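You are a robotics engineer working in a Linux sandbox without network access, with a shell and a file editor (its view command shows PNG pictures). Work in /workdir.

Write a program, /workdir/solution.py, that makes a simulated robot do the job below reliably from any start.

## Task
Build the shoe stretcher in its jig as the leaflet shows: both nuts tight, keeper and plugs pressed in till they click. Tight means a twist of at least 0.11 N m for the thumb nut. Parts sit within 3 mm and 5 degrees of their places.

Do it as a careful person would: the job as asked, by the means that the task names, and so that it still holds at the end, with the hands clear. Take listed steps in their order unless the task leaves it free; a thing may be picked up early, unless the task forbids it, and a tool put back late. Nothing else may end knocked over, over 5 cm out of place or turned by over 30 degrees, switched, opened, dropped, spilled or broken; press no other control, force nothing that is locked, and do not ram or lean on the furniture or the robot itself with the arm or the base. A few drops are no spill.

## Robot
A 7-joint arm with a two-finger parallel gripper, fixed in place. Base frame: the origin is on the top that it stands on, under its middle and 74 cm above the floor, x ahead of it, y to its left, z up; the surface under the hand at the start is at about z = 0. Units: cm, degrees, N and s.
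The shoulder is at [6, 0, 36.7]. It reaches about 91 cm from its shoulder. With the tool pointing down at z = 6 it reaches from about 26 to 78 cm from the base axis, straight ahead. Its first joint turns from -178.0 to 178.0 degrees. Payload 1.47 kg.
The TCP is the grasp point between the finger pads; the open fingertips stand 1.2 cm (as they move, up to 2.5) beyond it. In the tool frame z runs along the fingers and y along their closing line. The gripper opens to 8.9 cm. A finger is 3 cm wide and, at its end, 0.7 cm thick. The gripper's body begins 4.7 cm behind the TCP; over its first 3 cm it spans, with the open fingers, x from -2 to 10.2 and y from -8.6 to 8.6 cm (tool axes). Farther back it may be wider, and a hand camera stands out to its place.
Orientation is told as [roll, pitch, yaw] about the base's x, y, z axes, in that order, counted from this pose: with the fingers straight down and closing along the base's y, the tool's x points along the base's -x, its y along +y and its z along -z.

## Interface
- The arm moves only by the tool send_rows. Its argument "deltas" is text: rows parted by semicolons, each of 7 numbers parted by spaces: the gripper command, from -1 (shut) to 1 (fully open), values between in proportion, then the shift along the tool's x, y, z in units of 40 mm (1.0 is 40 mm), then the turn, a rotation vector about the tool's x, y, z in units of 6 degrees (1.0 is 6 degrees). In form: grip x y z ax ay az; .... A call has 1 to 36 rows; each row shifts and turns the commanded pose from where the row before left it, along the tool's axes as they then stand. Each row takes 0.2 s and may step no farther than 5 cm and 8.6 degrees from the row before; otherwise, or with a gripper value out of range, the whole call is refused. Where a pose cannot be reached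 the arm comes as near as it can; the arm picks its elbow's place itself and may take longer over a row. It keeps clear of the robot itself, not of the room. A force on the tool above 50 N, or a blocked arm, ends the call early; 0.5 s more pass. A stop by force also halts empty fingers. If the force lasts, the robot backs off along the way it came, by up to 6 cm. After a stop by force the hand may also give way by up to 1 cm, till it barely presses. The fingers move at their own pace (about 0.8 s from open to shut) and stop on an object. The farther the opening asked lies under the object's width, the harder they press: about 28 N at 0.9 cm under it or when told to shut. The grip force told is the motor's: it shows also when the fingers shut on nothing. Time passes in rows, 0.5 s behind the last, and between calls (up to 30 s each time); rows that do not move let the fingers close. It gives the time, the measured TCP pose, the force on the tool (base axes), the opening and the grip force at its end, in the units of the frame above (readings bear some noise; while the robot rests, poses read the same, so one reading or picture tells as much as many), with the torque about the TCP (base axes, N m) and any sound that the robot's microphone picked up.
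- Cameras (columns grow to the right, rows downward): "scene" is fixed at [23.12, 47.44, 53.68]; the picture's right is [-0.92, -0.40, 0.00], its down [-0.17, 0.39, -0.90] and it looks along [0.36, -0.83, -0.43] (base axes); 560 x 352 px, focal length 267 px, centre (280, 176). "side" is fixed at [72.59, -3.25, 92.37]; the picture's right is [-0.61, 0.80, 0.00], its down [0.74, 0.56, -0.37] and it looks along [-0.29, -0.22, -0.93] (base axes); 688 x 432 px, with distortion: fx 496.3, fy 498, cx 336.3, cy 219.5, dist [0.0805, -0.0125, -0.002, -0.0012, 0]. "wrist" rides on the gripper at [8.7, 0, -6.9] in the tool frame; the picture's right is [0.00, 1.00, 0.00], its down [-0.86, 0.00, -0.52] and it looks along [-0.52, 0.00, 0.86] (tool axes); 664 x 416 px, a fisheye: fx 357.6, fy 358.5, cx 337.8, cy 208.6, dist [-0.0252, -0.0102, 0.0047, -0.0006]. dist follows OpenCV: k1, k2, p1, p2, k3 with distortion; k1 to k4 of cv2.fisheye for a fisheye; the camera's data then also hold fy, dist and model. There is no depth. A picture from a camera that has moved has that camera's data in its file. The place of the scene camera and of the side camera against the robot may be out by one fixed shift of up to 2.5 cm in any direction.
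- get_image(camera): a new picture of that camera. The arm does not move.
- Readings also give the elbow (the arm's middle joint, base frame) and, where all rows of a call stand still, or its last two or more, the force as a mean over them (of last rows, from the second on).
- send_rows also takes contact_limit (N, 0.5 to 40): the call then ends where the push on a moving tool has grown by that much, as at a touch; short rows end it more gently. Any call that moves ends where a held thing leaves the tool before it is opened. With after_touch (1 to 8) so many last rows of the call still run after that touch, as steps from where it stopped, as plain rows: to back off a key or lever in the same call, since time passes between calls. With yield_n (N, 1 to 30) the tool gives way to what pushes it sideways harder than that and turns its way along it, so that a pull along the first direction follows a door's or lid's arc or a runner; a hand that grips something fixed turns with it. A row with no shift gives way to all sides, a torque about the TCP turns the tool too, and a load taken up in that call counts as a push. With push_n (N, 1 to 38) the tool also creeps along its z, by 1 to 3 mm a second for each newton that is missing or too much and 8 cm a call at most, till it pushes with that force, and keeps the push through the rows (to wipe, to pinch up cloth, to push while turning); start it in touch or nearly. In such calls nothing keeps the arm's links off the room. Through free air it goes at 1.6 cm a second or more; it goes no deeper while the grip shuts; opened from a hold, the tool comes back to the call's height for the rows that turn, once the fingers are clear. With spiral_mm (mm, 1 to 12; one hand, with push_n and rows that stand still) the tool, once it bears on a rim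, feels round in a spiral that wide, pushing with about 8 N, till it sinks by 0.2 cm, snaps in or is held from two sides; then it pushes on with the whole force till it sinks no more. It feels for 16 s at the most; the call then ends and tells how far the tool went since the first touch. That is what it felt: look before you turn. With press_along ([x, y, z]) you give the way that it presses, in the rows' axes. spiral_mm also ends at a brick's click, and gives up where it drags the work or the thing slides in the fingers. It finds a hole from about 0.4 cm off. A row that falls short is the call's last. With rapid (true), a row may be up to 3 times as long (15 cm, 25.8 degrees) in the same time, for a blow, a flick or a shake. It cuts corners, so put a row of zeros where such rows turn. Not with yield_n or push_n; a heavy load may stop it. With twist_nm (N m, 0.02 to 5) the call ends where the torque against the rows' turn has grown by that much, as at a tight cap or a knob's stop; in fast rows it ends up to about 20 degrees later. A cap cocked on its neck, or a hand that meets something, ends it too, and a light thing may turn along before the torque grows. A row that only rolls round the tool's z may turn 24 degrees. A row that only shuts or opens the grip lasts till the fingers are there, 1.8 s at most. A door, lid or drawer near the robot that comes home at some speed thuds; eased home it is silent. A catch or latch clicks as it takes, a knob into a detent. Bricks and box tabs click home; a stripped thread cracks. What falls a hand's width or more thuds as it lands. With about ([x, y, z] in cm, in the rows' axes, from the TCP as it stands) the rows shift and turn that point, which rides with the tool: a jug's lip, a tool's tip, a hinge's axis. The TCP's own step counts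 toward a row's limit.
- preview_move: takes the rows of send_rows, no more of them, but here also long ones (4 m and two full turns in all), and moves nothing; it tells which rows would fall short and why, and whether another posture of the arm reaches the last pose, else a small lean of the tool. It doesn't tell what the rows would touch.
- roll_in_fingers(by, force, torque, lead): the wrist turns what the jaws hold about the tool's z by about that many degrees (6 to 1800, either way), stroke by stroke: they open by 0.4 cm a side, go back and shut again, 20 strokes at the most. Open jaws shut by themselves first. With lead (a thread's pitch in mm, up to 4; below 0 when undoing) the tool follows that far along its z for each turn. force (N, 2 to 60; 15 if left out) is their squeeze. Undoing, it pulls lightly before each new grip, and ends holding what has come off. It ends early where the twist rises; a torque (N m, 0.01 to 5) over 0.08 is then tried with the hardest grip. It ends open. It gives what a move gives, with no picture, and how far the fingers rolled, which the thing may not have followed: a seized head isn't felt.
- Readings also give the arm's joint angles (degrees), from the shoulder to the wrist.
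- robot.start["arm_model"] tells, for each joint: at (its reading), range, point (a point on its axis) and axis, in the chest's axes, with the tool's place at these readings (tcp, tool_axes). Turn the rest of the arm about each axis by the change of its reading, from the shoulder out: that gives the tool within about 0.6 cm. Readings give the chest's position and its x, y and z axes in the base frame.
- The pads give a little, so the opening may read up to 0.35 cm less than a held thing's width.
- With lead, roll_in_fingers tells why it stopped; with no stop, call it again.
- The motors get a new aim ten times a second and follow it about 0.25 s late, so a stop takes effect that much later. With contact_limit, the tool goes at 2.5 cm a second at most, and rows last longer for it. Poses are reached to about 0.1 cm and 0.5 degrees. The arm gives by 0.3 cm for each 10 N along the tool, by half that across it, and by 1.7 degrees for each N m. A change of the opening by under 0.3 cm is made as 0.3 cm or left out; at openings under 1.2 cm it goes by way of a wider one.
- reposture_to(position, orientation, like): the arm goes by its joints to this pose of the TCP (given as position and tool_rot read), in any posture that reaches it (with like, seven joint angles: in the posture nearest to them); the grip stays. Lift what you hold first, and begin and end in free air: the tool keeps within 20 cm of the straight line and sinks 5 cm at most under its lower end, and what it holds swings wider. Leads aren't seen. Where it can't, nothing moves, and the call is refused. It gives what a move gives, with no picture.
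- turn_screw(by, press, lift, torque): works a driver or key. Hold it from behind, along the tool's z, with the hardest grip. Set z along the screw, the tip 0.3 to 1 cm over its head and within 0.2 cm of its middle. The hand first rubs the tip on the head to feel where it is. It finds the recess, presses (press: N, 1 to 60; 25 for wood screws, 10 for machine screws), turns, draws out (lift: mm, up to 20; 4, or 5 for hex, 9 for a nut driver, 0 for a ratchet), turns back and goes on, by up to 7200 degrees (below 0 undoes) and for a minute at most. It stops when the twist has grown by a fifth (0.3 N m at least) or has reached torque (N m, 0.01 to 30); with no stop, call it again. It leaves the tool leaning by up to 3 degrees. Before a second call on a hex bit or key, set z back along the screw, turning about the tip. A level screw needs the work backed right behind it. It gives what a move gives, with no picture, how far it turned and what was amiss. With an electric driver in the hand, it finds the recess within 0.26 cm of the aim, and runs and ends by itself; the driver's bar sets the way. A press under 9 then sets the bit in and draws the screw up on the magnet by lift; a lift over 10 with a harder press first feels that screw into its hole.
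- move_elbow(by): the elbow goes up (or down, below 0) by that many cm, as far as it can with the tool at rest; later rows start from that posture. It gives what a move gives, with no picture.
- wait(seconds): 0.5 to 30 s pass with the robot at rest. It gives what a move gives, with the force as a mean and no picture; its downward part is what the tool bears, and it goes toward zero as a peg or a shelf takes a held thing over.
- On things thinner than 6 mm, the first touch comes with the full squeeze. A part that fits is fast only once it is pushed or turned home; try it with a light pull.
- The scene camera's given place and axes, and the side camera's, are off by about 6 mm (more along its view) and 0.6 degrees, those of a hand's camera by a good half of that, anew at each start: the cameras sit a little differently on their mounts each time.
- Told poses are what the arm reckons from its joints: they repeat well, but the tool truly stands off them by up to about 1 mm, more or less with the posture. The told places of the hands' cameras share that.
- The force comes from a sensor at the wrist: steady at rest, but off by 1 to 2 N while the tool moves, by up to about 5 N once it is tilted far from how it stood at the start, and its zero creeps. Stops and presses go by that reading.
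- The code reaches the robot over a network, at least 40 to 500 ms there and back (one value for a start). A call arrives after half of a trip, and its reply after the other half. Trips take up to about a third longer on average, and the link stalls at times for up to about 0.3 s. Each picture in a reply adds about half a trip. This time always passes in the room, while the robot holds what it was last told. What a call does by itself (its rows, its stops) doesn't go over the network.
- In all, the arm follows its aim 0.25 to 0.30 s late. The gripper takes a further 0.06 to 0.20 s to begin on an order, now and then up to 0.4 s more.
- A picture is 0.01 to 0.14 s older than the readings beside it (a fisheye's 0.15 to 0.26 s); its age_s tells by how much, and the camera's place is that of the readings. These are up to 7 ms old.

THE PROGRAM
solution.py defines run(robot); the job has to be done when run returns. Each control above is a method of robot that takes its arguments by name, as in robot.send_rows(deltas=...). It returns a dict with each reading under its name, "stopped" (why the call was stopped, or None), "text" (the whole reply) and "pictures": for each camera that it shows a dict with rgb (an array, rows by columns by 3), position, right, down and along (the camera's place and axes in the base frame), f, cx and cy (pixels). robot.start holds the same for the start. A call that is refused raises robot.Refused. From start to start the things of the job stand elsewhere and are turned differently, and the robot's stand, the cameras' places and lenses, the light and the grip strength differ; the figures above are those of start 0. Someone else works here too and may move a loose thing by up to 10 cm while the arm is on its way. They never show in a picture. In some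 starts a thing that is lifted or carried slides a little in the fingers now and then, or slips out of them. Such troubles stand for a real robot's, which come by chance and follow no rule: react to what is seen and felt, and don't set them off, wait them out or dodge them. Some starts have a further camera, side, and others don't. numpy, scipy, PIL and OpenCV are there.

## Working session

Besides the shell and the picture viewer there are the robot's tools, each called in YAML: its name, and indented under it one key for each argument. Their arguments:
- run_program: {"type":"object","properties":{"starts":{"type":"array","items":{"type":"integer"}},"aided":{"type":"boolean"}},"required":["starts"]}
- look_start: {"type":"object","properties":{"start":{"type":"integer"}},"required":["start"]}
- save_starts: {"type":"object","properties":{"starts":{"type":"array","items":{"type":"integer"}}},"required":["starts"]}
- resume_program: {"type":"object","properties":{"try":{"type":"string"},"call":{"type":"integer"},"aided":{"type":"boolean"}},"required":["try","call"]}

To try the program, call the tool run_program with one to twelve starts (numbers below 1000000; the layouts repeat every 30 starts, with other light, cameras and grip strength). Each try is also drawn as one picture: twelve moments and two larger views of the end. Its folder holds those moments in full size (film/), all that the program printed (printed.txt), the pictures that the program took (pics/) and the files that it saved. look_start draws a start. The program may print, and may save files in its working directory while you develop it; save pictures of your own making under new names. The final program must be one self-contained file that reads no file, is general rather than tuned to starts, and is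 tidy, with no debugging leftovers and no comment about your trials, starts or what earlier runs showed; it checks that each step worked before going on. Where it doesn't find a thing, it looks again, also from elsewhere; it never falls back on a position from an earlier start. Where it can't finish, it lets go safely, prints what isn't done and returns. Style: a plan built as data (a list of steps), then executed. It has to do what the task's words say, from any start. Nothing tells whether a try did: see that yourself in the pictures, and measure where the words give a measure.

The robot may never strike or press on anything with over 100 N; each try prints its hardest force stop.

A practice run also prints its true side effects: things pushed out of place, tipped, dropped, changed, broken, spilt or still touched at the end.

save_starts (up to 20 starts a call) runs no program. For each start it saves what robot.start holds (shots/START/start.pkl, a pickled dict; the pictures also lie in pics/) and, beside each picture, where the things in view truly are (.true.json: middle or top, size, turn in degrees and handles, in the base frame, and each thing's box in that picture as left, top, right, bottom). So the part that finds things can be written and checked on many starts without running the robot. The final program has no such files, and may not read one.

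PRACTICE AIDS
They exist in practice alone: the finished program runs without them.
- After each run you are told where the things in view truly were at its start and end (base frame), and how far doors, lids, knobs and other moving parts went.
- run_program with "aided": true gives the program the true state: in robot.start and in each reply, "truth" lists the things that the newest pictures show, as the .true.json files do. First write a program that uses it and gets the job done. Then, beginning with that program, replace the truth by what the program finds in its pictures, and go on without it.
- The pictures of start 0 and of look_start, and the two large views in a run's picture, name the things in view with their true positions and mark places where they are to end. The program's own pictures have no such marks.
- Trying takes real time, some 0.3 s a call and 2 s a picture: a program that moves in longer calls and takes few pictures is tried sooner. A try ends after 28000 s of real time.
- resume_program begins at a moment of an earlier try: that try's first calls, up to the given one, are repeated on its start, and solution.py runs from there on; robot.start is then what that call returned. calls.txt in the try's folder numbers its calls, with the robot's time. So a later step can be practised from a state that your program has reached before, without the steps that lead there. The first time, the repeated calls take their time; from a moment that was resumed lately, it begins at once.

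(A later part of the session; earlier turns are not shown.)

View /workdir/runs/030_start58/film.png

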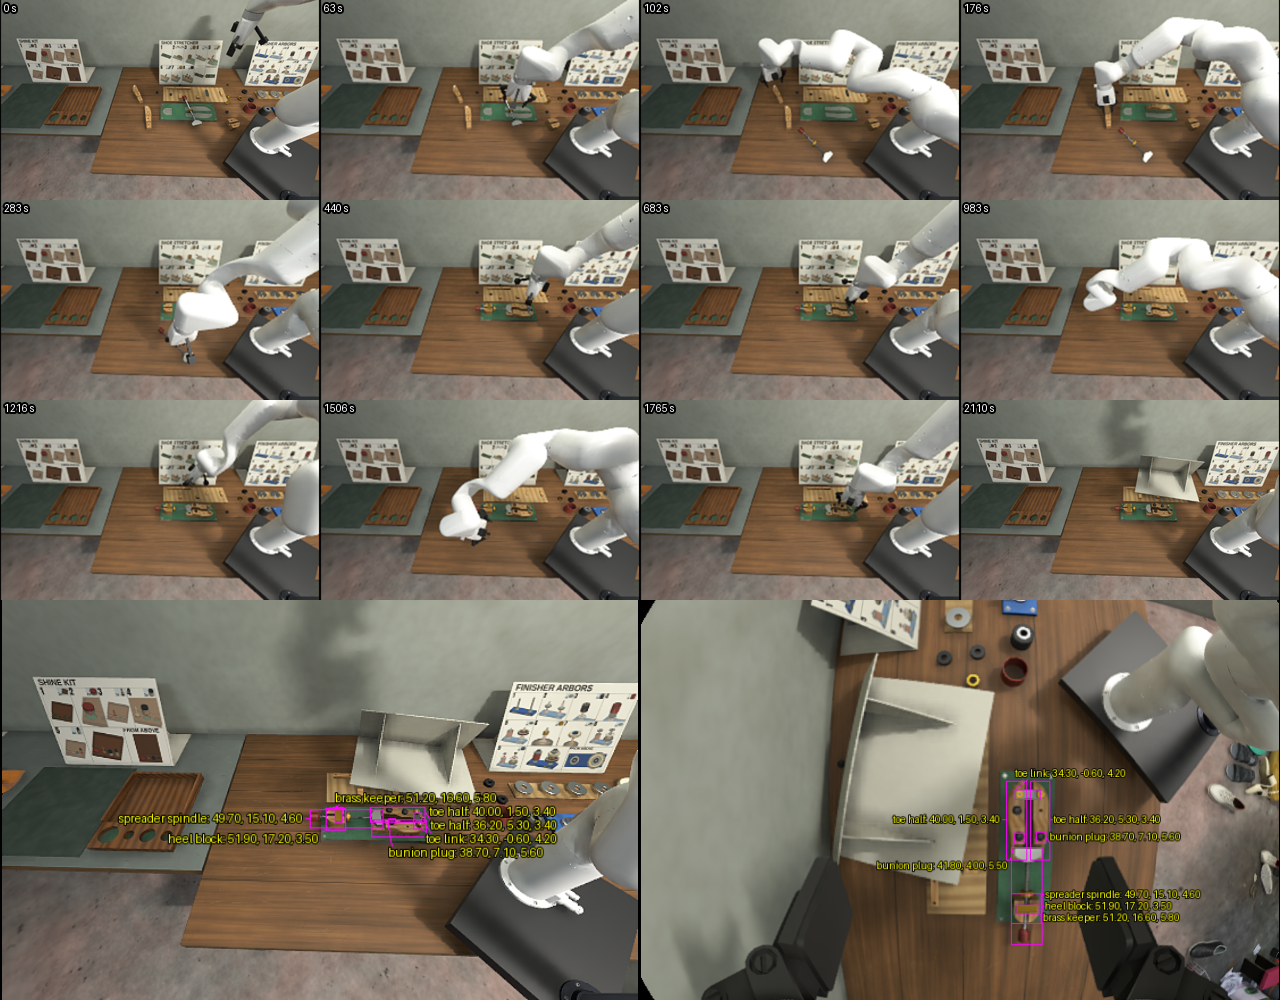

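```bash
cd /workdir/dev; grep -n "> do " ../runs/030_start58/log.txt | tail -9; n=$(grep -n "> do " ../runs/030_start58/log.txt | sed -n 12p | cut -d: -f1); tail -n +$n ../runs/030_start58/log.txt | cut -c1-250 | grep -v "fit plug" | head -150
```

```text
374:> do  right instep plug [call 373, t 1132]
401:> do  left front plug [call 407, t 1192]
582:> do  right front plug [call 585, t 1643]
643:> do  right front plug [call 682, t 1933]
679:> do  right front plug [call 714, t 2032]
685:> do  right front plug [call 717, t 2045]
691:> do  right front plug [call 720, t 2060]
697:> do  right front plug [call 723, t 2074]
703:> do  right front plug [call 726, t 2090]
> do  right front plug [call 585, t 1643]
  view 104 q [ 16.  -5.   2. 136.   1.  68.   3.]
  view 105 q [ 22.   3.   7. 120.  37.  47. -84.]
  view 106 q [ 11.  43. -12.  67.  30.  46. -42.]
  view 107 q [ -32.   11.  -33.  108.   36.   78. -123.]
  #595 reposture_to  p[37.34, -36.94, 32.75] q[ -60    9   -2  108   30   75 -119] F[0.0, 0.4, 0.1] M[-0.09, 0.02, -0.01] w8.88  
  view 108 q [ -13.   -7.   36.  123.   22.   88. -150.]
  #599 reposture_to  p[33.35, 20.59, 32.77] q[  22   -5    0  123   19   87 -146] F[-0.9, 0.3, 0.5] M[-0.07, -0.16, 0.0] w8.88  
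  view 109 q [ 26.  45.  -8.  61.  32.  53. -54.]
  view 110 q [  -8.    7.  -16.  112.   35.   70. -114.]
  view 111 q [  9.  28.  -6.  84.  36.  70. -99.]
  notice_small + <plug [7.5  0.99 3.08] y-111.9 t51.0 s0.46>  TRUE toe half d[-2.01  1.3   0.31] dyaw -112.0 tilt 0
  > inspect  <plug [7.5  0.99 3.08] y-111.9 t51.0 s0.46> [call 605, t 1700]
    view 112 q [ 34.  22. -22. 132.  -0.  52. -18.]
    view 113 q [ 20.  13. -29. 146.  47.  44.  25.]
  < inspect False <plug [7.5  0.99 3.08] y-111.9 t51.0 s0.46> TRUE toe half d[-2.01  1.3   0.31] dyaw -112.0 tilt 0
  #611 reposture_to  p[38.55, 0.54, 18.29] q[ -8  -3  -3 147  29  51  41] F[-0.5, 0.9, 0.3] M[-0.16, -0.08, -0.01] w8.88  
  view 114 q [  5.  -5.  18. 123. -17.  87. 147.]
  notice_small + <plug [9.73 0.13 3.44] y171.6 t143.0 s0.64>  TRUE toe link d[ 1.33  1.37 -1.56] dyaw 171.5 tilt 0
  > inspect  <plug [9.73 0.13 3.44] y171.6 t143.0 s0.64> [call 613, t 1720]
    view 115 q [ -7.  19.  18. 140. -27.  48. -11.]
    view 116 q [-13.   4.  14. 164. -18.  12.  94.]
  < inspect False <plug [9.73 0.13 3.44] y171.6 t143.0 s0.64> TRUE toe link d[ 1.33  1.37 -1.56] dyaw 171.5 tilt 0
  view 117 q [ -5. -12.  25. 129. -15.  86. 143.]
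  notice_small + <plug [10.19  0.09  3.47] y162.3 t171.0 s0.59>  TRUE toe link d[ 1.32  1.36 -1.72] dyaw 162.2 tilt 0
  > inspect  <plug [10.19  0.09  3.47] y162.3 t171.0 s0.59> [call 620, t 1745]
    view 118 q [-13.  20.  27. 136. -28.  53.  -8.]
    view 119 q [-21.   4.  21. 164. -22.  12.  96.]
  < inspect False <plug [10.19  0.09  3.47] y162.3 t171.0 s0.59> TRUE toe link d[ 1.32  1.36 -1.72] dyaw 162.2 tilt 0
  view 120 q [-26. -15.  44. 129. -11.  84. 138.]
  notice_small + <plug [10.21 -0.85  1.68] y77.8 t51.0 s0.56>  TRUE toe link d[ 1.2   1.42 -1.89] dyaw 77.7 tilt 0
  #629 reposture_to  p[45.28, 5.12, 36.67] q[ 18   2   0 107 -19  93 142] F[-0.9, 0.5, 0.1] M[-0.08, -0.13, 0.08] w8.88  
  view 121 q [ 19.   8.   2. 109. -25.  84. 134.]
  view 122 q [  3. -12. -13. 130. -21.  87. 147.]
  view 123 q [ 46.   7.  29. 141.  -4.  57.   3.]
  #638 reposture_to  p[13.87, 29.27, 15.04] q[ 72   6   2 141   0  56   0] F[-1.0, 0.7, 0.1] M[-0.11, -0.14, 0.08] w8.88  
  view 124 q [ 45.   1. -19. 155.  27.  54.  19.]
  view 125 q [ 20.   0. -39. 156. -12.  57. -10.]
  #644 reposture_to  p[23.61, -10.03, 13.13] q[ 20   0 -39 155 -12  56  -9] F[-0.5, 0.9, 0.2] M[-0.13, -0.08, 0.08] w8.88  
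  view 126 q [-16. -17. -59. 165. -17.  50.  18.]
  view 127 q [ -20.  -25. -114.  142.  -22.   65.   21.]
  #652 reposture_to  p[-10.74, -18.88, 13.05] q[-127   10   -4  142    2   61    0] F[-0.3, 1.1, 0.4] M[-0.18, -0.02, -0.07] w8.88  
  view 128 q [-89.  -7.  34. 159. -12.  58. -17.]
  view 129 q [-46.   2.  67. 156.   3.  58.   5.]
  #658 reposture_to  p[23.24, 8.11, 12.95] q[ -1   0  23 155   3  57   3] F[-0.7, 1.0, 0.6] M[-0.14, -0.14, 0.1] w8.88  
  view 130 q [-26. -10.  -2. 167.  11.  56.   8.]
  view 131 q [ -2.  -6.  20. 136.   3.  68.   1.]
  view 132 q [  5.   4.  24. 120.  36.  47. -84.]
  view 133 q [  2.  42.   2.  68.  17.  43. -36.]
  view 134 q [ -48.    9.  -16.  109.   33.   76. -121.]
  view 135 q [  -2.   -6.   24.  124.   21.   88. -148.]
  view 136 q [ 14.  45.  12.  62.  15.  50. -47.]
  view 137 q [ -32.   30.   18.   79.   13.   94. -135.]
  > adopt  right front plug [call 674, t 1908]
    view 138 q [ -7.  -6.  16. 156.   2.  33.  -8.]
    view 139 q [-16. -12.  18. 163.  15.  30.  64.]
    view 140 q [ 12. -14.   2. 166.  -7.  28. -85.]
    fit toe half (v138, v139, v140) moved [0.11 0.01 0.02] [-0.    0.    0.04] agreed 1.00 -> [ 6.66 -2.7   1.22] y0.1 t0.0 T toe half d[ 0.09 -0.   -0.03] dyaw -0.0 tilt 0
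  TROUBLE no plug to be found
> recover  [call 681, t 1932]
> do  right front plug [call 682, t 1933]
  > inspect  <plug [10.21 -0.85  1.68] y77.8 t51.0 s0.56> [call 682, t 1933]
    view 141 q [ 10.  15.   5. 145. -29.  43. -20.]
    view 142 q [   2.    2.   -6.  169.  -28.    3. -142.]
  < inspect False <plug [10.21 -0.85  1.68] y77.8 t51.0 s0.56> TRUE toe link d[ 1.2   1.42 -1.89] dyaw 77.7 tilt 0
  view 143 q [  -4.  -11.  -15.  129.   18.   86. -143.]
  notice_small + <plug [10.04  0.9   1.68] y-69.3 t50.9 s0.61>  TRUE toe link d[ 1.43  1.28 -1.89] dyaw -69.4 tilt 0
  > inspect  <plug [10.04  0.9   1.68] y-69.3 t50.9 s0.61> [call 688, t 1949]
    view 144 q [ 12.  17.   1. 141. -20.  46. -16.]
    view 145 q [  5.   4.  -5. 160.  19.  20.  42.]
  < inspect False <plug [10.04  0.9   1.68] y-69.3 t50.9 s0.61> TRUE toe link d[ 1.43  1.28 -1.89] dyaw -69.4 tilt 0
  view 146 q [ 12. -10.   8. 128. -18.  87. 146.]
  notice_small + <plug [10.35 -0.89  3.25] y85.7 t50.9 s0.64>  TRUE toe link d[ 1.16  1.42 -0.32] dyaw 85.6 tilt 0
  notice_small + <plug [10.28  0.09  3.47] y162.6 t171.0 s0.63>  TRUE toe link d[ 1.26  1.29 -1.72] dyaw 162.5 tilt 0
  view 147 q [ 19.  -5.  -1. 136.   1.  68.   2.]
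  notice_small + <plug [8.9  0.59 5.37] y64.4 t143.0 s0.44>  TRUE bunion plug d[-1.57  1.95  0.47] dyaw 4.3 tilt 0
  > inspect  <plug [8.9  0.59 5.37] y64.4 t143.0 s0.44> [call 697, t 1978]
    view 148 q [ 10.  19.  -7. 133.   4.  54.  -1.]
    view 149 q [ 21.   8.  -1. 152. -42.  37. -33.]
    notice_small - <plug [10.35 -0.89  3.25] y85.7 t50.9 s0.64>
  < inspect False <plug [8.9  0.59 5.37] y64.4 t143.0 s0.44> TRUE bunion plug d[-1.57  1.95  0.47] dyaw 4.3 tilt 0
  #702 send_rows {} p[38.65, -1.22, 32.63] q[   3  -10  -19  128   18   84 -140] F[-0.3, 0.4, 0.4] M[-0.1, -0.06, 0.01] w8.88  {'heard': 'thud'}
  view 150 q [   3.  -10.  -19.  129.   18.   84. -141.]
  notice_small + <plug [12.06 12.86  2.92] y123.2 t171.0 s0.47>  TRUE parts board d[-5.81 -2.4   0.64] dyaw 123.0 tilt 0
  > inspect  <plug [12.06 12.86  2.92] y123.2 t171.0 s0.47> [call 703, t 1992]
    view 151 q [ 21.  29. -23. 128. -11.  44. -37.]
    view 152 q [  2.  31. -28. 126.  42.  54.  16.]
  < inspect False <plug [12.06 12.86  2.92] y123.2 t171.0 s0.47> TRUE leaflet d[-4.61  1.4  -2.96] dyaw 133.0 tilt 109
  #709 reposture_to  p[43.91, -11.96, 15.95] q[-25  15  -1 127  22  57  32] F[-0.5, 0.6, -0.2] M[-0.12, -0.07, 0.0] w8.88  
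  view 153 q [  1.   5.   1. 111. -20.  87. 143.]
  notice_small + <plug [29.25 35.07  0.02] y-154.4 t51.0 s0.44>  TRUE bunion plug d[-11.2   -7.97  -0.15] dyaw 87.5 tilt 49
  > inspect  <plug [29.25 35.07  0.02] y-154.4 t51.0 s0.44> [call 711, t 2016]
    #712 send_rows {} p[43.4, -34.86, 18.33] q[-29  13 -13 133  58  20  98] F[-0.9, 1.4, 0.3] M[-0.18, -0.09, -0.05] w8.88 stopped in row 27: the force on the tool passed its limit at 67 N (the readings are from after the stop) 
    TROUBLE the hand has met something on its way
  TROUBLE the hand has met something on its way
> recover  [call 713, t 2030]
> do  right front plug [call 714, t 2032]
  > inspect  <plug [29.25 35.07  0.02] y-154.4 t51.0 s0.44> [call 714, t 2032]
    #715 send_rows {} p[43.85, -35.02, 16.63] q[-28  16 -14 131  72  19  85] F[0.6, 1.0, -0.5] M[-0.12, 0.06, -0.07] w8.88 stopped in row 25: the force on the tool passed its limit at 108 N (the readings are from after the stop) 
    TROUBLE the hand has met something on its way
  TROUBLE the hand has met something on its way
> recover  [call 716, t 2044]
> do  right front plug [call 717, t 2045]
  > inspect  <plug [29.25 35.07  0.02] y-154.4 t51.0 s0.44> [call 717, t 2045]
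    #718 send_rows {} p[42.52, -35.59, 14.3] q[-27  19 -13 131  74  13  84] F[-0.4, 2.3, 3.1] M[-0.25, 0.14, -0.07] w8.83 stopped in row 26: the force on the tool passed its limit at 68 N (the readings are from after the stop) 
    TROUBLE the hand has met something on its way
  TROUBLE the hand has met something on its way
> recover  [call 719, t 2059]
> do  right front plug [call 720, t 2060]
  > inspect  <plug [29.25 35.07  0.02] y-154.4 t51.0 s0.44> [call 720, t 2060]
    #721 send_rows {} p[42.55, -35.58, 14.29] q[-26  19 -14 131  76  13  82] F[-1.6, 3.6, 5.3] M[-0.4, 0.2, -0.12] w8.83 stopped in row 27: the force on the tool passed its limit at 58 N (the readings are from after the stop) 
    TROUBLE the hand has met something on its way
  TROUBLE the hand has met something on its way
> recover  [call 722, t 2073]
> do  right front plug [call 723, t 2074]
  > inspect  <plug [29.25 35.07  0.02] y-154.4 t51.0 s0.44> [call 723, t 2074]
    #724 send_rows {} p[42.74, -35.77, 14.15] q[-26  20 -14 131  77  11  82] F[-1.2, 3.5, 5.3] M[-0.42, 0.2, -0.09] w8.83 stopped in row 28: the force on the tool passed its limit at 70 N (the readings are from after the stop) 
    TROUBLE the hand has met something on its way
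  TROUBLE the hand has met something on its way
> recover  [call 725, t 2089]
> do  right front plug [call 726, t 2090]
  > inspect  <plug [29.25 35.07  0.02] y-154.4 t51.0 s0.44> [call 726, t 2090]
    #727 send_rows {} p[42.53, -35.91, 14.15] q[-26  20 -14 131  75  11  83] F[-0.8, 3.5, 5.3] M[-0.42, 0.22, -0.11] w8.83 stopped in row 28: the force on the tool passed its limit at 75 N (the readings are from after the stop) 
    TROUBLE the hand has met something on its way
  TROUBLE the hand has met something on its way
> recover  [call 729, t 2106]
end calls 732 views 154 clock 2110 cpu 156
```

```bash
cd /workdir/dev; cat t2.py; cat ld.py; cat src/40_space.py
```

```text
import pickle,sys,numpy as np
d=pickle.load(open('/workdir/runs/%s/data.pkl'%sys.argv[1],'rb')); last=None
for k,r in enumerate(d['views'][:int(sys.argv[3])]):
    now=[tuple(t['centre']) for t in r['truth'] if sys.argv[2] in t['name']]
    new=[p for p in now if p not in (last or set())]
    if new: print(k,r['hand'][:3,3].round(0),new)
    last=(last or set())|set(now)
import pickle, glob, sys, time, os
for f in sorted(glob.glob('/workdir/dev/src/*.py')): exec(compile(open(f).read(), f, 'exec'))
np.set_printoptions(precision=3, suppress=True, linewidth=200)
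def load(run):
    d = pickle.load(open(f'/workdir/runs/{run}/data.pkl', 'rb')); m = Lens(); vs = []
    for r in d['views']:
        v = View(r['pic'], r['hand'], r['opening'], m); v.tag = r['tag']; v.raw = r; vs.append(v)
    return vs, d
def show(ims, cols, sc=1.0, name='o'):
    ims = [np.ascontiguousarray(np.clip(i, 0, 255).astype(np.uint8)) for i in ims]
    ims = [np.dstack([i] * 3) if i.ndim == 2 else i for i in ims]
    if sc != 1: ims = [cv2.resize(i, None, fx=sc, fy=sc, interpolation=cv2.INTER_CUBIC if sc > 1 else cv2.INTER_AREA) for i in ims]
    while len(ims) % cols: ims.append(ims[0] * 0)
    cv2.imwrite(f'/workdir/dev/{name}.png', np.vstack([np.hstack(ims[i:i + cols]) for i in range(0, len(ims), cols)])[:, :, ::-1])
def crop(v, P, half=40, sc=4):
    u = v.project(np.array(P, float)); g = np.stack(np.meshgrid(*[(np.arange(2 * half * sc) + .5) / sc - half] * 2), -1) + u
    return cv2.remap(v.rgb, np.float32(g), None, cv2.INTER_CUBIC), lambda px: (px - u + half) * sc - .5
def truths(d):
    T = {}
    for r in d['views']:
        for t in r['truth'] or []: T[(t['name'], tuple(t['centre']))] = t
    return list(T.values())
def cal(run, tags=None):
    vs, d = load(run); d['J'] = calibrate([v for v in vs if v.tag in tags] if tags else vs, d['jig'], vs[0].lens); return vs, d
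def dots(im, px, col=(255, 0, 0), r=1):
    for p in np.atleast_2d(px): cv2.circle(im, tuple(int(round(c * 16)) for c in p), r * 16, col, -1, cv2.LINE_AA, 4)
def tpose(t): return flat(*t['centre'][:2], t['foot_top_z'][0], rad(t['yaw']))
def ortho(v, T, xr, yr, sc=50, plane='z', at=0.0):
    a = np.arange(xr[0], xr[1], 1 / sc); b = np.arange(yr[1], yr[0], -1 / sc); A, B = np.meshgrid(a, b); C = A * 0 + at
    P = np.stack(dict(z=[A, B, C], y=[A, C, B], x=[C, A, B])[plane], -1)
    im = cv2.remap(v.rgb, np.float32(v.project(P @ T[:3, :3].T + T[:3, 3])), None, cv2.INTER_CUBIC)
    im = np.ascontiguousarray(np.clip(im * 1.15, 0, 255).astype(np.uint8))
    for x in range(math.ceil(xr[0]), math.ceil(xr[1])):
        for y in range(math.ceil(yr[0]), math.ceil(yr[1])):
            cv2.drawMarker(im, (int((x - xr[0]) * sc), int((yr[1] - y) * sc)), (0, 255, 255) if x and y else (255, 0, 255), cv2.MARKER_CROSS, 5)
    return im
def fullcrop(v, pts, size=(640, 400), pad=12):
    u = v.project(pts); c = (u.min(0) + u.max(0)) / 2; sc = min(np.array(size) / (u.max(0) - u.min(0) + 2 * pad))
    g = (np.stack(np.meshgrid(np.arange(size[0]), np.arange(size[1])), -1) - np.array(size) / 2) / sc + c
    im = np.ascontiguousarray(np.clip(cv2.remap(v.rgb, np.float32(g), None, cv2.INTER_CUBIC) * 1.15, 0, 255).astype(np.uint8))
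    return im, lambda px: (px - c) * sc + np.array(size) / 2
def aimed(v, T):
    return min(T, key=lambda t: np.linalg.norm(v.project(np.array(t['centre'])) - v.centre) + 1e4 * (t['name'] not in v.tag))
RUNS = sorted(r.split('/')[-2] for r in glob.glob('/workdir/runs/00[789]_*/data.pkl') if '008_start8' not in r)
def floor_of(J,B):
    f=Heights(); f.add(apply(J,prism(JIG_OUTLINE,0,JIG_TOP)))
    for p in POCKETS: f.add(apply(J,prism(p,0,0)),POCKET_FLOOR,True)
    for p,_ in BOARD.pieces: f.add(apply(B,p))
    for h in BOARD.holes: f.add(apply(B,h+ring(.45,0,8)),1.0,True)
    return f
def err(T,t,c=(0,0,0)): return np.r_[apply(T,c)[:2]-t['centre'][:2],apply(T,c)[2]-t['centre'][2],np.degrees(wrap(yaw_of(T)-rad(t['yaw']))),np.degrees(tilt_of(T))-t['tilt']].round(2)
def scene(r):
    vs,d=cal(r); J=d['J']; T=truths(d); sv=[v for v in vs if v.tag in('survey','over','jig')]
    B=find_fixture(BOARD,J,sv,np.arange(2,12,.7),np.arange(12.5,18,.5)); L=find_fixture(LEAFLET,J,sv,np.arange(-10,6,1.),np.arange(21,29,.5))
    f=floor_of(J,B); S,q=find_spindle(sv,lambda p:np.hypot(*apply(inv(J),p)[:,:2].T)<32)
    return vs,d,J,T,sv,B,L,f,S
def draw(im, to, v, sh, P, col=(255,0,255)):
    for p,c in sh.pieces:
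        cv2.polylines(im,[np.int32(16*cv2.convexHull(np.float32(to(v.project(apply(P,p))))))],True,col,1,cv2.LINE_AA,4)
    return im
def tile(v,sh,P,half=1.9,size=120,layer=None,c=None):
    c=apply(P,sh.centre) if c is None else c; h=max(half,sh.size*1.15)*v.scale(c); u=v.project(c); sc=size/2/h
    g=np.float32((np.stack(np.meshgrid(*[np.arange(size)]*2),-1)-size/2)/sc+u); to=lambda px:(px-u)*sc+size/2
    im=np.ascontiguousarray(np.clip(cv2.remap(v.rgb,g,None,cv2.INTER_CUBIC)*1.3,0,255).astype(np.uint8))
    m=np.dstack([cv2.remap(np.float32(v.layer(layer or sh.colour or 'wood')),g,None,cv2.INTER_LINEAR)*200]*3).astype(np.uint8)
    return [im,draw(np.ascontiguousarray(m),to,v,sh,P)]
SHAPES={s.name:s for s in (HEEL,SPINDLE,LINK,KEEPER,NUT,PLUG,SPACER,KNURLED_NUT,SLEEVE,BOARD,LEAFLET)}
def shape_of(n,right): return TOES[-1 if right else 1] if n=='toe half' else SHAPES[n]
def reload(run):
    run=glob.glob(f'/workdir/runs/*{run}')[0] if not os.path.exists(f'/workdir/runs/{run}') else f'/workdir/runs/{run}'
    d=pickle.load(open(run+'/data.pkl','rb')); m=Lens(d['mount'],d['gains']); vs=[]
    if 'leaflet' in d: m.greys=Bench(d['jig'],d['board'],d['leaflet']).greys()
    class Lazy:
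        def __len__(s): return len(d['views'])
        def __getitem__(s,k):
            if isinstance(k,slice): return [s[i] for i in range(*k.indices(len(s)))]
            r=d['views'][k]; p=dict(r['pic']); p['rgb']=cv2.imdecode(p['rgb'],1); v=View(p,r['hand'],r['opening'],m); v.raw=r; return v
    return Lazy(),d
def rebench(d,e):
    b=Bench(e['jig'],e['board'],e['leaflet']); me=None
    for n,right,P,fitted,own in e['things']:
        b.things.append(Thing(shape_of(n,right),P,1.0,fitted)); me=b.things[-1] if own else me
    return b,me
def overlay(v,sh,P,size=(480,320),whole=False):
    pts=apply(P,sh.points); u=v.project(pts); keep=(u>-50).all(1)&(u<v.size+50).all(1)
    im,to=fullcrop(v,pts[keep] if keep.any() else pts,size,25)
    draw(im,to,v,sh,P)
    for h in sh.holes: cv2.polylines(im,[np.int32(16*to(v.project(apply(P,h+ring(.33,0,16)))))],True,(0,255,255),1,cv2.LINE_AA,4)
    return im
def scatter(sets,xr,yr,size=(600,480),gx=10,gy=20):
    im=np.full((size[1],size[0],3),255.)
    for (x,y),col in sets:
        H=np.histogram2d(y,x,bins=(size[1]//3,size[0]//3),range=(yr,xr))[0][::-1]; a=cv2.resize(np.clip(np.log1p(H)/np.log1p(H.max())*1.3,0,1),size,interpolation=cv2.INTER_NEAREST)[...,None]
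        im=im*(1-a*(1-np.array(col)/255))
    im=np.ascontiguousarray(np.uint8(im))
    for x in np.arange(math.ceil(xr[0]/gx)*gx,xr[1],gx): X_=int((x-xr[0])/(xr[1]-xr[0])*size[0]); cv2.line(im,(X_,0),(X_,size[1]),(190,190,190)); cv2.putText(im,'%g'%round(x,2),(X_,size[1]-4),0,.35,(0,0,0))
    for y in np.arange(math.ceil(yr[0]/gy)*gy,yr[1],gy): Y_=size[1]-int((y-yr[0])/(yr[1]-yr[0])*size[1]); cv2.line(im,(0,Y_),(size[0],Y_),(190,190,190)); cv2.putText(im,'%g'%round(y,2),(2,Y_),0,.35,(0,0,0))
    return im
# ---------------------------------------------------------------- free space

def filled(corners, step):
    """Points on the edges and faces of a box given by its 8 corners, in the order of box()."""
    c = corners.reshape(2, 2, 2, 3)
    counts = [max(2, math.ceil(np.linalg.norm(e - c[0, 0, 0]) / step) + 1) for e in (c[1, 0, 0], c[0, 1, 0], c[0, 0, 1])]
    share = np.stack(np.meshgrid(*(np.linspace(0, 1, n) for n in counts), indexing='ij'), -1).reshape(-1, 3)
    share = share[((share == 0) | (share == 1)).any(1)]
    weights = np.stack([1 - share, share], -1)
    return np.einsum('ni,nj,nk,ijkd->nd', weights[:, 0], weights[:, 1], weights[:, 2], c)


def finger_points(opening, narrowest=None, margin=0.1):
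    """Points on the fingers, which taper to their ends, over the way that they close from `opening` to `narrowest`."""
    inner = (opening if narrowest is None else narrowest) / 2
    half, tip = opening / 2, max(tip_depth(opening), tip_depth(2 * inner))
    across, outer = (-1.5 - margin, 1.5 + margin), half + 0.7 + margin
    end = box(across, (inner, outer), (tip, tip - 1.5))
    end[[3, 7], 1] += 0.3
    points = np.r_[filled(end, 0.4), filled(box(across, (inner, outer + 0.6), (tip - 1.5, tip - 4.0)), 0.8)]
    return np.r_[points, points * (1, -1, 1)]


def body_points(opening):
    """Points on the fingers' links, the gripper's body and the camera."""
    half, tip = opening / 2, tip_depth(opening)
    return np.concatenate([filled(box((-1.6, 1.6), (-half - 2.2, half + 2.2), (tip - 4.0, tip - 5.6)), 1.6),
                           filled(box((-2, 2), (-half - 4.2, half + 4.2), (tip - 5.9, -8.0)), 1.8),
                           filled(box((6.8, 10.4), (-2.2, 2.2), (-4.7, -10.0)), 1.8),
                           filled(box((3.0, 9.0), (-1.2, 1.2), (-8.5, -13.0)), 1.8),
                           filled(box((-3.0, 3.0), (-6.0, 6.0), (-8.0, -11.0)), 2.0)]
                          + [ring(4.8, z, 14) for z in np.arange(-11, -26, -2.5)])


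BOWL = np.r_[ring(1.0, 0, 12), ring(0.87, -0.5, 10), ring(0.5, -0.87, 6), [-Z]]


def link_points(points):
    """Points on the undersides of the forearm and the wrist, from the joints' points of many postures."""
    elbow, wrist, head = points[:, 3], points[:, 5], points[:, 6]
    balls = [(elbow + (wrist - elbow) * s, 7.5) for s in np.linspace(0, 1, 6)] + [((wrist + head) / 2, 6.0)]
    return np.concatenate([centre[:, None] + radius * BOWL for centre, radius in balls], 1)


class Heights:
    """The height of whatever stands at each spot of the bench."""

    CORNER, CELL, SHAPE = np.array([-40.0, -90.0]), 0.125, (1440, 1200)

    def __init__(self, floor=0.0, cells=None):
        self.cells = np.full(self.SHAPE, floor, np.float32) if cells is None else cells
        self.coarse = None

    def plus(self, pieces):
        heights = Heights(cells=self.cells.copy())
        for piece in pieces:
            heights.add(piece)
        return heights

    def add(self, points, top=None, sunk=False):
        """Enters a convex piece, as high as its highest point; sunk: a hollow with its floor at `top`."""
        hull = cv2.convexHull(np.float32((points[:, :2] - self.CORNER) / self.CELL))[:, 0]
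        low = np.clip(np.floor(hull.min(0)).astype(int), 0, self.SHAPE[::-1])
        high = np.clip(np.ceil(hull.max(0)).astype(int) + 1, 0, self.SHAPE[::-1])
        patch = self.cells[low[1]:high[1], low[0]:high[0]]
        if patch.size:
            mask = np.zeros(patch.shape, np.uint8)
            cv2.fillConvexPoly(mask, np.int32((hull - low) * 16), 1, shift=4)
            top = points[:, 2].max() if top is None else top
            patch[mask > 0] = top if sunk else np.maximum(patch[mask > 0], top)
        self.coarse = None

    def at(self, points, wide=False):
        """Heights under points; wide: the greatest within about 1 cm."""
        cells, size = self.cells, self.CELL
        if wide:
            if self.coarse is None:
                self.coarse = cv2.dilate(np.ascontiguousarray(cv2.dilate(cells, np.ones((5, 5)))[::4, ::4]), np.ones((3, 3)))
            cells, size = self.coarse, 4 * size
        index = np.rint((points[..., :2] - self.CORNER) / size).astype(int)
        return cells[np.clip(index[..., 1], 0, cells.shape[0] - 1), np.clip(index[..., 0], 0, cells.shape[1] - 1)]

    def room(self, points, wide=False):
        """The least height of each set of points over what is under them."""
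        return (points[..., 2] - self.at(points, wide)).min(-1)


def in_sight(heights, points, eyes, start):
    """Whether nothing stands between points and eyes, from a distance `start` off the points on."""
    line = points[..., None, :] + unit(eyes - points)[..., None, :] * np.geomspace(start, 16, 40)[:, None]
    return (line[..., 2] > heights.at(line)).all(-1) & ~behind_stand(eyes, points)


SWEEP = np.array([2.2, 2.2, 1, 1.6, 1, 1, 1])  # how far each joint moves the hand, against the others
POSTURES = rad([(-170, -15, 0, 45, -170, -90, -165), (170, 80, 0, 160, 170, 110, 165)])


def joint_line(a, b, step):
    """Postures on the straight way from a to b, without a."""
    count = max(1, math.ceil((abs(b - a) * SWEEP).max() / step))
    return a + (b - a) * np.arange(1, count + 1)[:, None] / count


def joint_way(ends, free):
    """Postures that join two ends and pass the test `free`, found by growing a tree from each; or None."""
    dice, trees = np.random.default_rng(0), [([end], [None]) for end in ends]

    def grow(tree, aim, most):
        nodes, parents = tree
        near = np.linalg.norm((np.array(nodes) - aim) * SWEEP, axis=1).argmin()
        line = joint_line(nodes[near], aim, rad(2))[:most]
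        for part in np.split(line, np.arange(4, len(line), 12)):
            count = np.r_[free(part), False].argmin()
            if count:
                nodes.append(part[count - 1])
                parents.append(near)
                near = len(nodes) - 1
            if count < len(part):
                break
        return nodes[near]

    def branch(tree):
        nodes, parents = tree
        chain = [len(nodes) - 1]
        while parents[chain[-1]] is not None:
            chain.append(parents[chain[-1]])
        return [nodes[k] for k in chain]

    for count in range(1200):
        first, second = trees[count % 2], trees[1 - count % 2]
        aim = np.clip(dice.choice(first[0]) + dice.normal(0, 0.5, 7) / SWEEP, *POSTURES)
        tip = grow(first, aim, 28)
        if tip is first[0][-1] and np.allclose(grow(second, tip, None), tip):
            nodes, way = branch(trees[0])[::-1] + branch(trees[1]), [ends[0]]
            while len(nodes) > 1:
                far = next(k for k in range(len(nodes) - 1, 0, -1) if k == 1 or free(joint_line(nodes[0], nodes[k], rad(2))).all())
                way, nodes = way + list(joint_line(nodes[0], nodes[far], rad(3))), nodes[far:]
            return np.array(way[1:])
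    return None


def robot_stand():
    """The raised plate that carries the arm, its pedestal, the arm's own column, and the post behind it with its flange."""
    return [box(*PLATE), ring(10.0, 7.3, 24, (6, 0)), ring(6.5, 22.0, 16, (6, 0)), ring(3.0, 44.0, 12, (6, 0)),
            ring(3.0, 90.0, 12, (-10, 17)), ring(4.5, 11.5, 12, (-10, 17))]


def under_plate(points, margin=0.8):
    """Whether any of the points lies under the raised plate, or nearly."""
    low, high = np.array(PLATE).T
    return ((points[:, :2] > low[:2] - margin) & (points[:, :2] < high[:2] + margin) & (points[:, 2:] < low[2])).all(1).any()


def leaflet_steps(T):
    """Boxes that cover a leaning leaflet and its stand."""
    return [apply(T, box((-21.2, 21.2), (y - 0.15, 20), [min(27, 2 * y + 0.5)])) for y in np.arange(0, 14, 0.25)]


# In the jig's frame: the wall behind the bench, and the things of the next job.
WALL = box((-150, 150), (43.5, 150), [200])
NEXT_JOB = [box((44.5, 95), (-5, 24), [5.5]), box((52, 95), (-8, 24), [18]), box((43, 95), (23, 50), [27])]
```

```bash
cd /workdir/dev; python t2.py 030_start58 plug 154 | cut -c1-200 | awk 'NR<=12 || NR>40'; sed -n 695,704p ../runs/030_start58/calls.txt | cut -c1-400; ls ../runs/030_start58; cat t_route.py; cat src/10_arm.py
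```

```text
0 [ 47. -19.  33.] [(61.7, -6.4, 1.0), (25.8, -10.1, 1.0), (59.5, 6.0, 1.8), (68.2, 10.8, 1.0)]
62 [71. 10.  8.] [(72.0, 13.2, 1.0)]
65 [56. 36.  7.] [(53.7, 36.4, 0.8)]
68 [41.  5. 10.] [(41.7, 4.0, 8.1)]
69 [43.  3. 15.] [(41.8, 4.0, 5.5)]
74 [39.  7. 11.] [(38.4, 7.0, 8.2)]
75 [40.  8. 15.] [(38.5, 7.0, 5.6), (41.7, 4.0, 5.5)]
80 [49. 34.  7.] [(50.5, 36.4, 1.0)]
83 [47. 36.  8.] [(45.6, 32.6, 1.0)]
86 [53. 37.  7.] [(50.9, 36.7, 1.0)]
89 [53. 36.  8.] [(50.1, 37.8, -1.2)]
90 [51. 39.  8.] [(50.3, 39.6, -1.3)]
119 [35.  2.  9.] [(53.3, 3.3, -2.2)]
120 [37.  4. 33.] [(53.3, 2.9, -2.3)]
121 [50.  6. 33.] [(53.9, 2.2, -2.2)]
122 [ 34. -13.  33.] [(53.9, 1.6, -2.3)]
123 [14. 29. 15.] [(54.3, -0.4, -2.2)]
124 [23. 16. 13.] [(54.5, -0.4, -2.2)]
125 [ 24. -10.  13.] [(54.7, -1.2, -2.2)]
126 [ 13. -17.  13.] [(55.2, -2.3, -2.2)]
127 [-11. -19.  13.] [(56.4, -5.0, -2.3)]
128 [ 12. -18.  15.] [(56.6, -6.6, -2.2)]
129 [23.  8. 13.] [(56.9, -6.6, -2.3)]
130 [20. -4. 13.] [(57.0, -7.9, -2.3)]
131 [37. 10. 24.] [(57.5, -8.7, -2.1)]
132 [49. 33. 33.] [(58.3, -10.1, -2.2)]
133 [82.  9. 33.] [(58.5, -12.1, -2.2)]
134 [ 37. -37.  33.] [(59.6, -13.6, -2.2)]
135 [33. 21. 33.] [(59.6, -14.9, -2.2)]
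136 [75. 33. 33.] [(60.4, -15.9, -2.3)]
137 [58. -8. 33.] [(59.9, -17.6, -2.1)]
138 [37.  4. 15.] [(59.9, -17.9, -2.2)]
139 [35.  1. 15.] [(60.1, -18.5, -2.3)]
140 [34.  6. 15.] [(61.2, -20.2, -2.3)]
141 [37.  3.  9.] [(60.6, -21.2, -2.2)]
142 [35.  1.  9.] [(61.0, -22.1, -2.3)]
143 [38. -3. 33.] [(60.8, -22.7, -2.3)]
144 [37.  3.  9.] [(61.5, -23.4, -2.3)]
145 [36.  0.  9.] [(62.1, -24.2, -2.0)]
146 [37.  4. 33.] [(62.7, -24.7, -2.3)]
147 [37. 10. 24.] [(63.3, -25.8, -2.2)]
148 [39.  2. 11.] [(63.7, -26.6, -2.2)]
149 [37.  5. 11.] [(64.1, -26.9, -2.5)]
150 [39. -1. 33.] [(55.7, -26.3, 0.8)]
153 [46. -7. 33.] [(58.4, -28.7, 0.8)]
695 1978.1 s send_rows
696 1978.3 s get_image
697 1981.4 s send_rows
698 1981.6 s get_image
699 1986.9 s send_rows
700 1987.1 s get_image
701 1992.5 s send_rows
702 1992.7 s get_image
703 2001.0 s send_rows
704 2001.2 s get_image
calls.txt
data.pkl
film
film.png
log.txt
pics
printed.txt
solution.py
# t_route.py RUN,view,step : why is there no route from the pick to the put
exec(open('/workdir/dev/ld.py').read())
def mock(d,b):
    B=Builder.__new__(Builder); h=B.hand=Hand.__new__(Hand); h.chain=Chain(d['arm']); h.bumps=[]; h.load=np.zeros((0,3)); h.opening=8.89; h.gripped=0
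    B.scout=Scout(h); B.scout.bench=b; B.fitted={}; B.troubled=[]; return B,h
def holding(B,th,g):
    h=B.hand; h.aim=h.pose=shifted(g.pick,2*Z); h.joints=g.q_pick; h.opening=h.gripped=g.grip.width; h.load=apply(inv(g.pick)@th.pose,th.shape.points)
def explain(h,goal,q,H):
    qn=h.chain.solve(h.aim[None],h.joints)[0][0]; s=h.exits(h.aim,qn,H); e=h.exits(goal,q,H)
    print('q',np.degrees(qn).round(),'->',np.degrees(q).round(),'from',h.aim[:3,3],'to',goal[:3,3])
    print('starts',[(w[-1][:3,3]-h.aim[:3,3]).round().tolist() for w,_ in s]); print('ends',[(w[-1][:3,3]-goal[:3,3]).round().tolist() for w,_ in e])
    t=time.time(); r=h.route(goal,q,H); print('route',r and len(r),'%.1fs'%(time.time()-t))
    t=time.time(); r=h.detour(goal,q,H); print('detour',r and len(r),'%.1fs'%(time.time()-t))
    if r: print(np.array([np.r_[T[:3,3],180-np.degrees(tilt_of(T))] for T in r[::5]]).round(1).tolist())
if __name__=='__main__':
  for a in sys.argv[1:]:
    run,k,st=a.split(','); vs,d=reload(run); e=[e for e in d['events'] if e['name']=='inspect' and e['view']==int(k)][0]
    b,me=rebench(d,e); B,h=mock(d,b)
    if st!='aside': g=B.grasp_for(PLAN[int(st)],me); lift=PLAN[int(st)].entry+1.6
    else:
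        B.take=lambda th,gr:setattr(B,'g',gr); B.set_down=lambda *a:None; B.put_aside(me,lambda goal:B.grasp_for(PLAN[0],Thing(me.shape,goal),me)); g=B.g; lift=1.8
    holding(B,me,g); explain(h,shifted(g.put,Z*lift),g.q_put,b.heights(me))
# ---------------------------------------------------------------- the arm

FULL_OPENING = 8.89
PLATE = ((-13.7, 13.9), (-13.0, 21.7), (7.3, 10.1))
CAMERA_MOUNT = pose((8.65, 0, -6.87), [[0, -0.8563, -0.5165], [1, 0, 0], [0, -0.5165, 0.8563]])


def tip_depth(opening):
    """How far the fingertips stand beyond the TCP at an opening."""
    swing = np.arcsin(0.6448 - (FULL_OPENING - opening) / 11.0)
    return 5.5 * np.cos(swing) - 3.0


class Chain:
    """The arm's kinematics, for many postures at a time."""

    def __init__(self, start):
        model = start['arm_model']
        chest = np.array(start['chest position'], float)
        self.rest = rad(model['at'])
        self.low, self.high = rad(model['range']).T
        self.points = np.array(model['point']) + chest
        self.axes = unit(model['axis'])
        self.tool = pose(np.array(model['tcp']) + chest, turn(turn_of(np.array(model['tool_axes']).T)))
        self.shoulder = self.points[0]
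        self.cross = np.array([np.cross(np.eye(3), a) for a in self.axes])

    def forward(self, q):
        """Tool poses, and the joints' points and axes."""
        R, t = np.broadcast_to(np.eye(3), (len(q), 3, 3)), np.zeros((len(q), 3))
        points, axes = np.empty((len(q), 7, 3)), np.empty((len(q), 7, 3))
        sin, cos = np.sin(q - self.rest), np.cos(q - self.rest)
        for j, K in enumerate(self.cross):
            points[:, j], axes[:, j] = R @ self.points[j] + t, R @ self.axes[j]
            R = R @ (np.eye(3) + sin[:, j, None, None] * K + (1 - cos[:, j, None, None]) * (K @ K))
            t = points[:, j] - R @ self.points[j]
        return pose(t, R) @ self.tool, points, axes

    def azimuth(self, T):
        return np.arctan2(T[..., 1, 3] - self.shoulder[1], T[..., 0, 3] - self.shoulder[0])

    def solve(self, goals, seed=None, rounds=24):
        """Elbow-up postures for tool poses, and whether each is reached with room to spare in the joints."""
        if seed is None:
            wrist = shifted(goals, -20 * goals[:, :3, 2])
            q = np.tile(rad([0, 20, 0, 120, 0, 45, 0]), (len(goals), 1))
            q[:, 0] = self.azimuth(wrist)
            q[:, 6] = wrap(q[:, 0] - np.arctan2(-goals[:, 0, 1], goals[:, 1, 1]) + np.pi)
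        else:
            q = np.array(np.broadcast_to(seed, (len(goals), 7)))
        damping = np.diag([1, 1, 40, 1, 1, 1, 1]) * 1.5
        for _ in range(rounds):
            T, points, axes = self.forward(q)
            miss = np.c_[goals[:, :3, 3] - T[:, :3, 3], 20 * turn_of(goals[:, :3, :3] @ np.swapaxes(T[:, :3, :3], 1, 2))]
            Jt = np.concatenate([np.cross(axes, T[:, None, :3, 3] - points), 20 * axes], 2)
            pull = (Jt @ miss[..., None])[..., 0]
            pull[:, 2] -= 0.3 * damping[2, 2] * q[:, 2]
            step = np.linalg.solve(Jt @ np.swapaxes(Jt, 1, 2) + damping, pull[..., None])[..., 0]
            q = q + step * np.minimum(1, 0.5 / np.maximum(abs(step).max(1, keepdims=True), 1e-9))
            q[:, 6] = wrap(q[:, 6])
            q[:, :6] = np.clip(q[:, :6], np.maximum(self.low, rad([-175, -116, -175, 30, -175, -95, -175]))[:6], self.high[:6])
        spare = np.minimum(q - self.low, self.high - q)
        return q, (np.linalg.norm(miss, axis=1) < 0.15) & (spare.min(1) > rad(6)) & (q[:, 1] > rad(-18))
```

```bash
cd /workdir/dev; sed -n 401,500p ../runs/030_start58/log.txt | cut -c1-230 | grep -v "choose_grasp None"
```

```text
> do  left front plug [call 407, t 1192]
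  > inspect  <plug [-3.74 23.11  1.5 ] y-132.5 t143.0 s0.77> [call 407, t 1192]
    view 77 q [ -2.  40.   4. 110. -52.  36. -60.]
    view 78 q [-20.  31.  17. 125.  83.   1.  75.]
  < inspect True <plug [-3.16 23.39  1.98] y-110.8 t171.0 s0.83> TRUE bunion plug d[ 0.03 -0.01 -0.  ] dyaw 40.1 tilt 171
  > put_aside  <plug [-3.16 23.39  1.98] y-110.8 t171.0 s0.83>  [call 412, t 1216]
    < choose_grasp <grasp c6.19 w1.9 open 3.3/3.3 lean 49/33 q[   5.   45.   -0.  114. -103.   40.  149.]>
    > take  <plug [-3.16 23.39  1.98] y-110.8 t171.0 s0.83>  [call 412, t 1216]
      view 79 q [ 58.  65. -57. 124. -33.  -3. 112.]
      fit plug (v79) moved [ 0.09 -0.    0.  ] [-0. -0.  0.] agreed 0.92 -> [-3.22 23.46  1.98] y-110.8 t171.0 T bunion plug d[ 0.11 -0.01 -0.  ] dyaw 40.1 tilt 171
      #417 send_rows {'contact_limit': 6} p[61.24, -5.46, 3.23] q[ 57  70 -55 121 -30  -4 113] F[-0.6, 0.7, 0.5] M[-0.04, -0.03, 0.01] w3.33  
    > set_down    3.26 [call 419, t 1232]
      #423 send_rows {'contact_limit': 4} p[50.33, 36.34, 3.45] q[ 76  53 -39 118 -38 -10  97] F[-0.7, 1.1, 0.9] M[-0.17, -0.04, -0.08] w1.89 stopped in row 9: TOUCH 
      touch True [-0.07  0.01  0.28]
  > inspect  <plug [-25.67 -14.48   2.01] y-59.5 t171.4 s0.83> [call 425, t 1245]
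    #427 reposture_to  p[50.27, 36.16, 14.4] q[ 39  26   0 120 -73  17 109] F[-0.2, 0.2, 0.4] M[-0.06, 0.0, 0.0] w3.23  
    view 80 q [ 14.  39.  22. 128.   5.  -7. 144.]
    #432 reposture_to  p[49.37, 34.27, 11.07] q[ 41  29   0 122  69   8  94] F[-0.7, 0.4, 0.7] M[-0.11, -0.08, -0.05] w8.88  
    view 81 q [29. 54.  0. 80. 25. 62. 44.]
  < inspect True <plug [-25.29 -14.58   1.98] y28.8 t171.0 s0.81> TRUE bunion plug d[ 0.09  0.01 -0.  ] dyaw 125.7 tilt 171
  > put_aside  <plug [-25.29 -14.58   1.98] y28.8 t171.0 s0.81>  [call 434, t 1264]
    < choose_grasp <grasp c5.41 w1.9 open 3.3/3.3 lean 6/74 q[ 41.  52.  -0.  90.  -5.  43. -30.]>
    > take  <plug [-25.29 -14.58   1.98] y28.8 t171.0 s0.81>  [call 434, t 1264]
      view 82 q [ 34.  49.   8.  91. -13.  47. -25.]
      fit plug (v82) moved [-0.06  0.05 -0.  ] [-0.    0.01  0.01] agreed 0.96 -> [-25.28 -14.65   1.98] y28.8 t171.0 T bunion plug d[ 0.03  0.06 -0.01] dyaw 125.7 tilt 171
      #439 send_rows {'contact_limit': 6} p[50.87, 37.88, 2.91] q[ 34  52   7  90 -13  43 -24] F[-0.5, 0.7, 0.9] M[-0.1, -0.08, 0.02] w3.28  
    > set_down    3.26 [call 441, t 1278]
      #444 send_rows {'contact_limit': 4} p[44.11, 35.51, 3.12] q[ 86  84 -35  64 -18  86 133] F[-0.5, 0.4, 0.8] M[0.05, 0.03, 0.03] w1.89 stopped in row 8: TOUCH 
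      touch True [-0.02  0.06  0.69]
  > inspect  <plug [-20.02 -18.     1.38] y-100.3 t91.0 s0.81> [call 446, t 1293]
    #448 reposture_to  p[44.2, 35.47, 14.15] q[ 66  60  -1  75 -51 100 144] F[-0.8, 0.4, 0.8] M[0.07, 0.03, 0.07] w3.23  
    view 83 q [ 20.  61.  33.  74. -29.  81.  12.]
    #454 reposture_to  p[46.9, 35.68, 11.73] q[41 50  0 75 -2 79 -2] F[-0.6, 0.7, 0.6] M[-0.08, -0.12, 0.07] w8.88  
    view 84 q [ 32.  38.  -3. 108.  37.  47.  46.]
  < inspect True <plug [-19.3  -15.48   2.  ] y-51.0 t180.0 s0.85> TRUE bunion plug d[0.07 0.07 0.  ] dyaw -148.1 tilt 180
  > put_aside  <plug [-19.3  -15.48   2.  ] y-51.0 t180.0 s0.85>  [call 456, t 1317]
    < choose_grasp <grasp c8.13 w1.9 open 3.3/3.3 lean 70/19 q[ 63.  79.  -0.  59. -48.  98. 148.]>
    > take  <plug [-19.3  -15.48   2.  ] y-51.0 t180.0 s0.85>  [call 456, t 1317]
      view 85 q [ 83.  80. -34.  65. -17.  89. 134.]
      fit plug (v85) moved [ 0.02 -0.17  0.01] [ 0. -0. -0.] agreed 0.67 -> [-19.2  -15.35   2.01] y-51.0 t180.0 T bunion plug d[ 0.09 -0.1   0.01] dyaw -148.1 tilt 180
      #461 send_rows {'contact_limit': 6} p[44.81, 34.43, 2.62] q[ 81  83 -33  61 -16  88 135] F[-0.4, 0.6, 0.4] M[0.01, 0.01, 0.02] w3.28  
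    > set_down    3.26 [call 463, t 1334]
      #466 send_rows {'contact_limit': 4} p[52.43, 37.54, 3.06] q[35 65  4 62 -2 70  8] F[-0.8, 0.9, 1.0] M[-0.13, -0.11, 0.06] w1.89 stopped in row 9: TOUCH 
      touch True [-0.05 -0.01  0.25]
  > inspect  <plug [-26.94 -14.3    0.93] y74.7 t91.2 s0.85> [call 468, t 1349]
    view 86 q [30. 65.  5. 58. 10. 79. 29.]
    view 87 q [ 43.  60.   7.  67. -24.  75. -31.]
  < inspect True <plug [-26.97 -14.32   1.01] y164.0 t93.0 s0.89> TRUE bunion plug d[ 0.15  0.08 -0.04] dyaw -85.1 tilt 93
  > put_aside  <plug [-26.97 -14.32   1.01] y164.0 t93.0 s0.89>  [call 473, t 1358]
    < choose_grasp <grasp c6.81 w1.9 open 3.3/3.3 lean 18/75 q[  36.   43.   -0.  116.  -38.    3. -136.]>
    < choose_grasp <grasp c1.39 w1.9 open 3.3/3.3 lean 5/5 q[ 40.  49.  -0.  96.  -5.  40. -32.]>
    < choose_grasp <grasp c0.91 w1.9 open 3.3/3.3 lean 5/5 q[ 40.  49.  -0.  96.  -5.  39. -32.]>
    > take  <plug [-26.97 -14.32   1.01] y164.0 t93.0 s0.89>  [call 473, t 1358]
      view 88 q [  15.   42.   21.  115.  -64.   15. -119.]
      fit plug (v88) moved [ 0.01 -0.06 -0.01] [-0.  0.  0.] agreed 0.99 -> [-26.93 -14.27   1.  ] y164.0 t93.0 T bunion plug d[ 0.15  0.01 -0.05] dyaw -85.1 tilt 93
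      #479 send_rows {'contact_limit': 6} p[49.64, 35.94, 3.16] q[  17   46   17  112  -68   12 -114] F[-0.5, 0.8, 0.4] M[-0.14, -0.06, -0.03] w3.28  
    > set_down    3.26 [call 481, t 1396]
      #485 send_rows {'contact_limit': 4} p[49.16, 38.09, 3.26] q[ 83  80 -30  69 -36  74 136] F[-0.2, 0.8, 0.7] M[0.02, 0.08, -0.07] w1.79 stopped in row 7: TOUCH 
      touch True [ 0.01 -0.06  0.98]
  > inspect  <plug [-25.62 -14.56   0.77] y90.5 t0.1 s0.89> [call 487, t 1418]
    #489 reposture_to  p[49.2, 38.17, 14.44] q[ 64  58   0  80 -65  90 142] F[-0.9, 0.8, 0.1] M[-0.04, -0.02, 0.01] w3.28  
    view 89 q [  9.  63.  34.  70. -13.  71.  53.]
    #494 reposture_to  p[53.33, 35.85, 12.29] q[30 53  0 70 17 75 38] F[-1.1, 1.1, 0.5] M[-0.18, -0.18, 0.06] w8.88  
    view 90 q [ 44.  58.   6.  69. -23.  74. -32.]
  < inspect False <plug [-25.62 -14.56   0.77] y90.5 t0.1 s0.89> TRUE bunion plug d[ 0.49 -3.12  3.07] dyaw 29.4 tilt 1
  view 91 q [  -1.   35.   35.   79.   11.   80. -108.]
  > inspect  <plug [23.44  1.19  0.89] y169.5 t93.1 s0.62> [call 498, t 1446]
    #500 reposture_to  p[53.64, 33.63, 32.67] q[  22   31    2   77   27   84 -116] F[-0.7, 0.5, 0.6] M[-0.12, -0.12, -0.01] w8.88  
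    view 92 q [ 23.  20. -42. 150.  17.  42. -20.]
    #504 reposture_to  p[28.69, -10.74, 11.02] q[-22   6   0 151  -4  47  -4] F[-0.9, 0.3, 1.0] M[-0.08, -0.17, 0.01] w8.88  
    view 93 q [-36.   8.  -9. 162.  48.  33.  15.]
  < inspect True <plug [25.05  0.82  1.98] y-8.1 t171.1 s0.94> TRUE bunion plug d[ 0.07  0.02 -0.  ] dyaw -98.2 tilt 171
```

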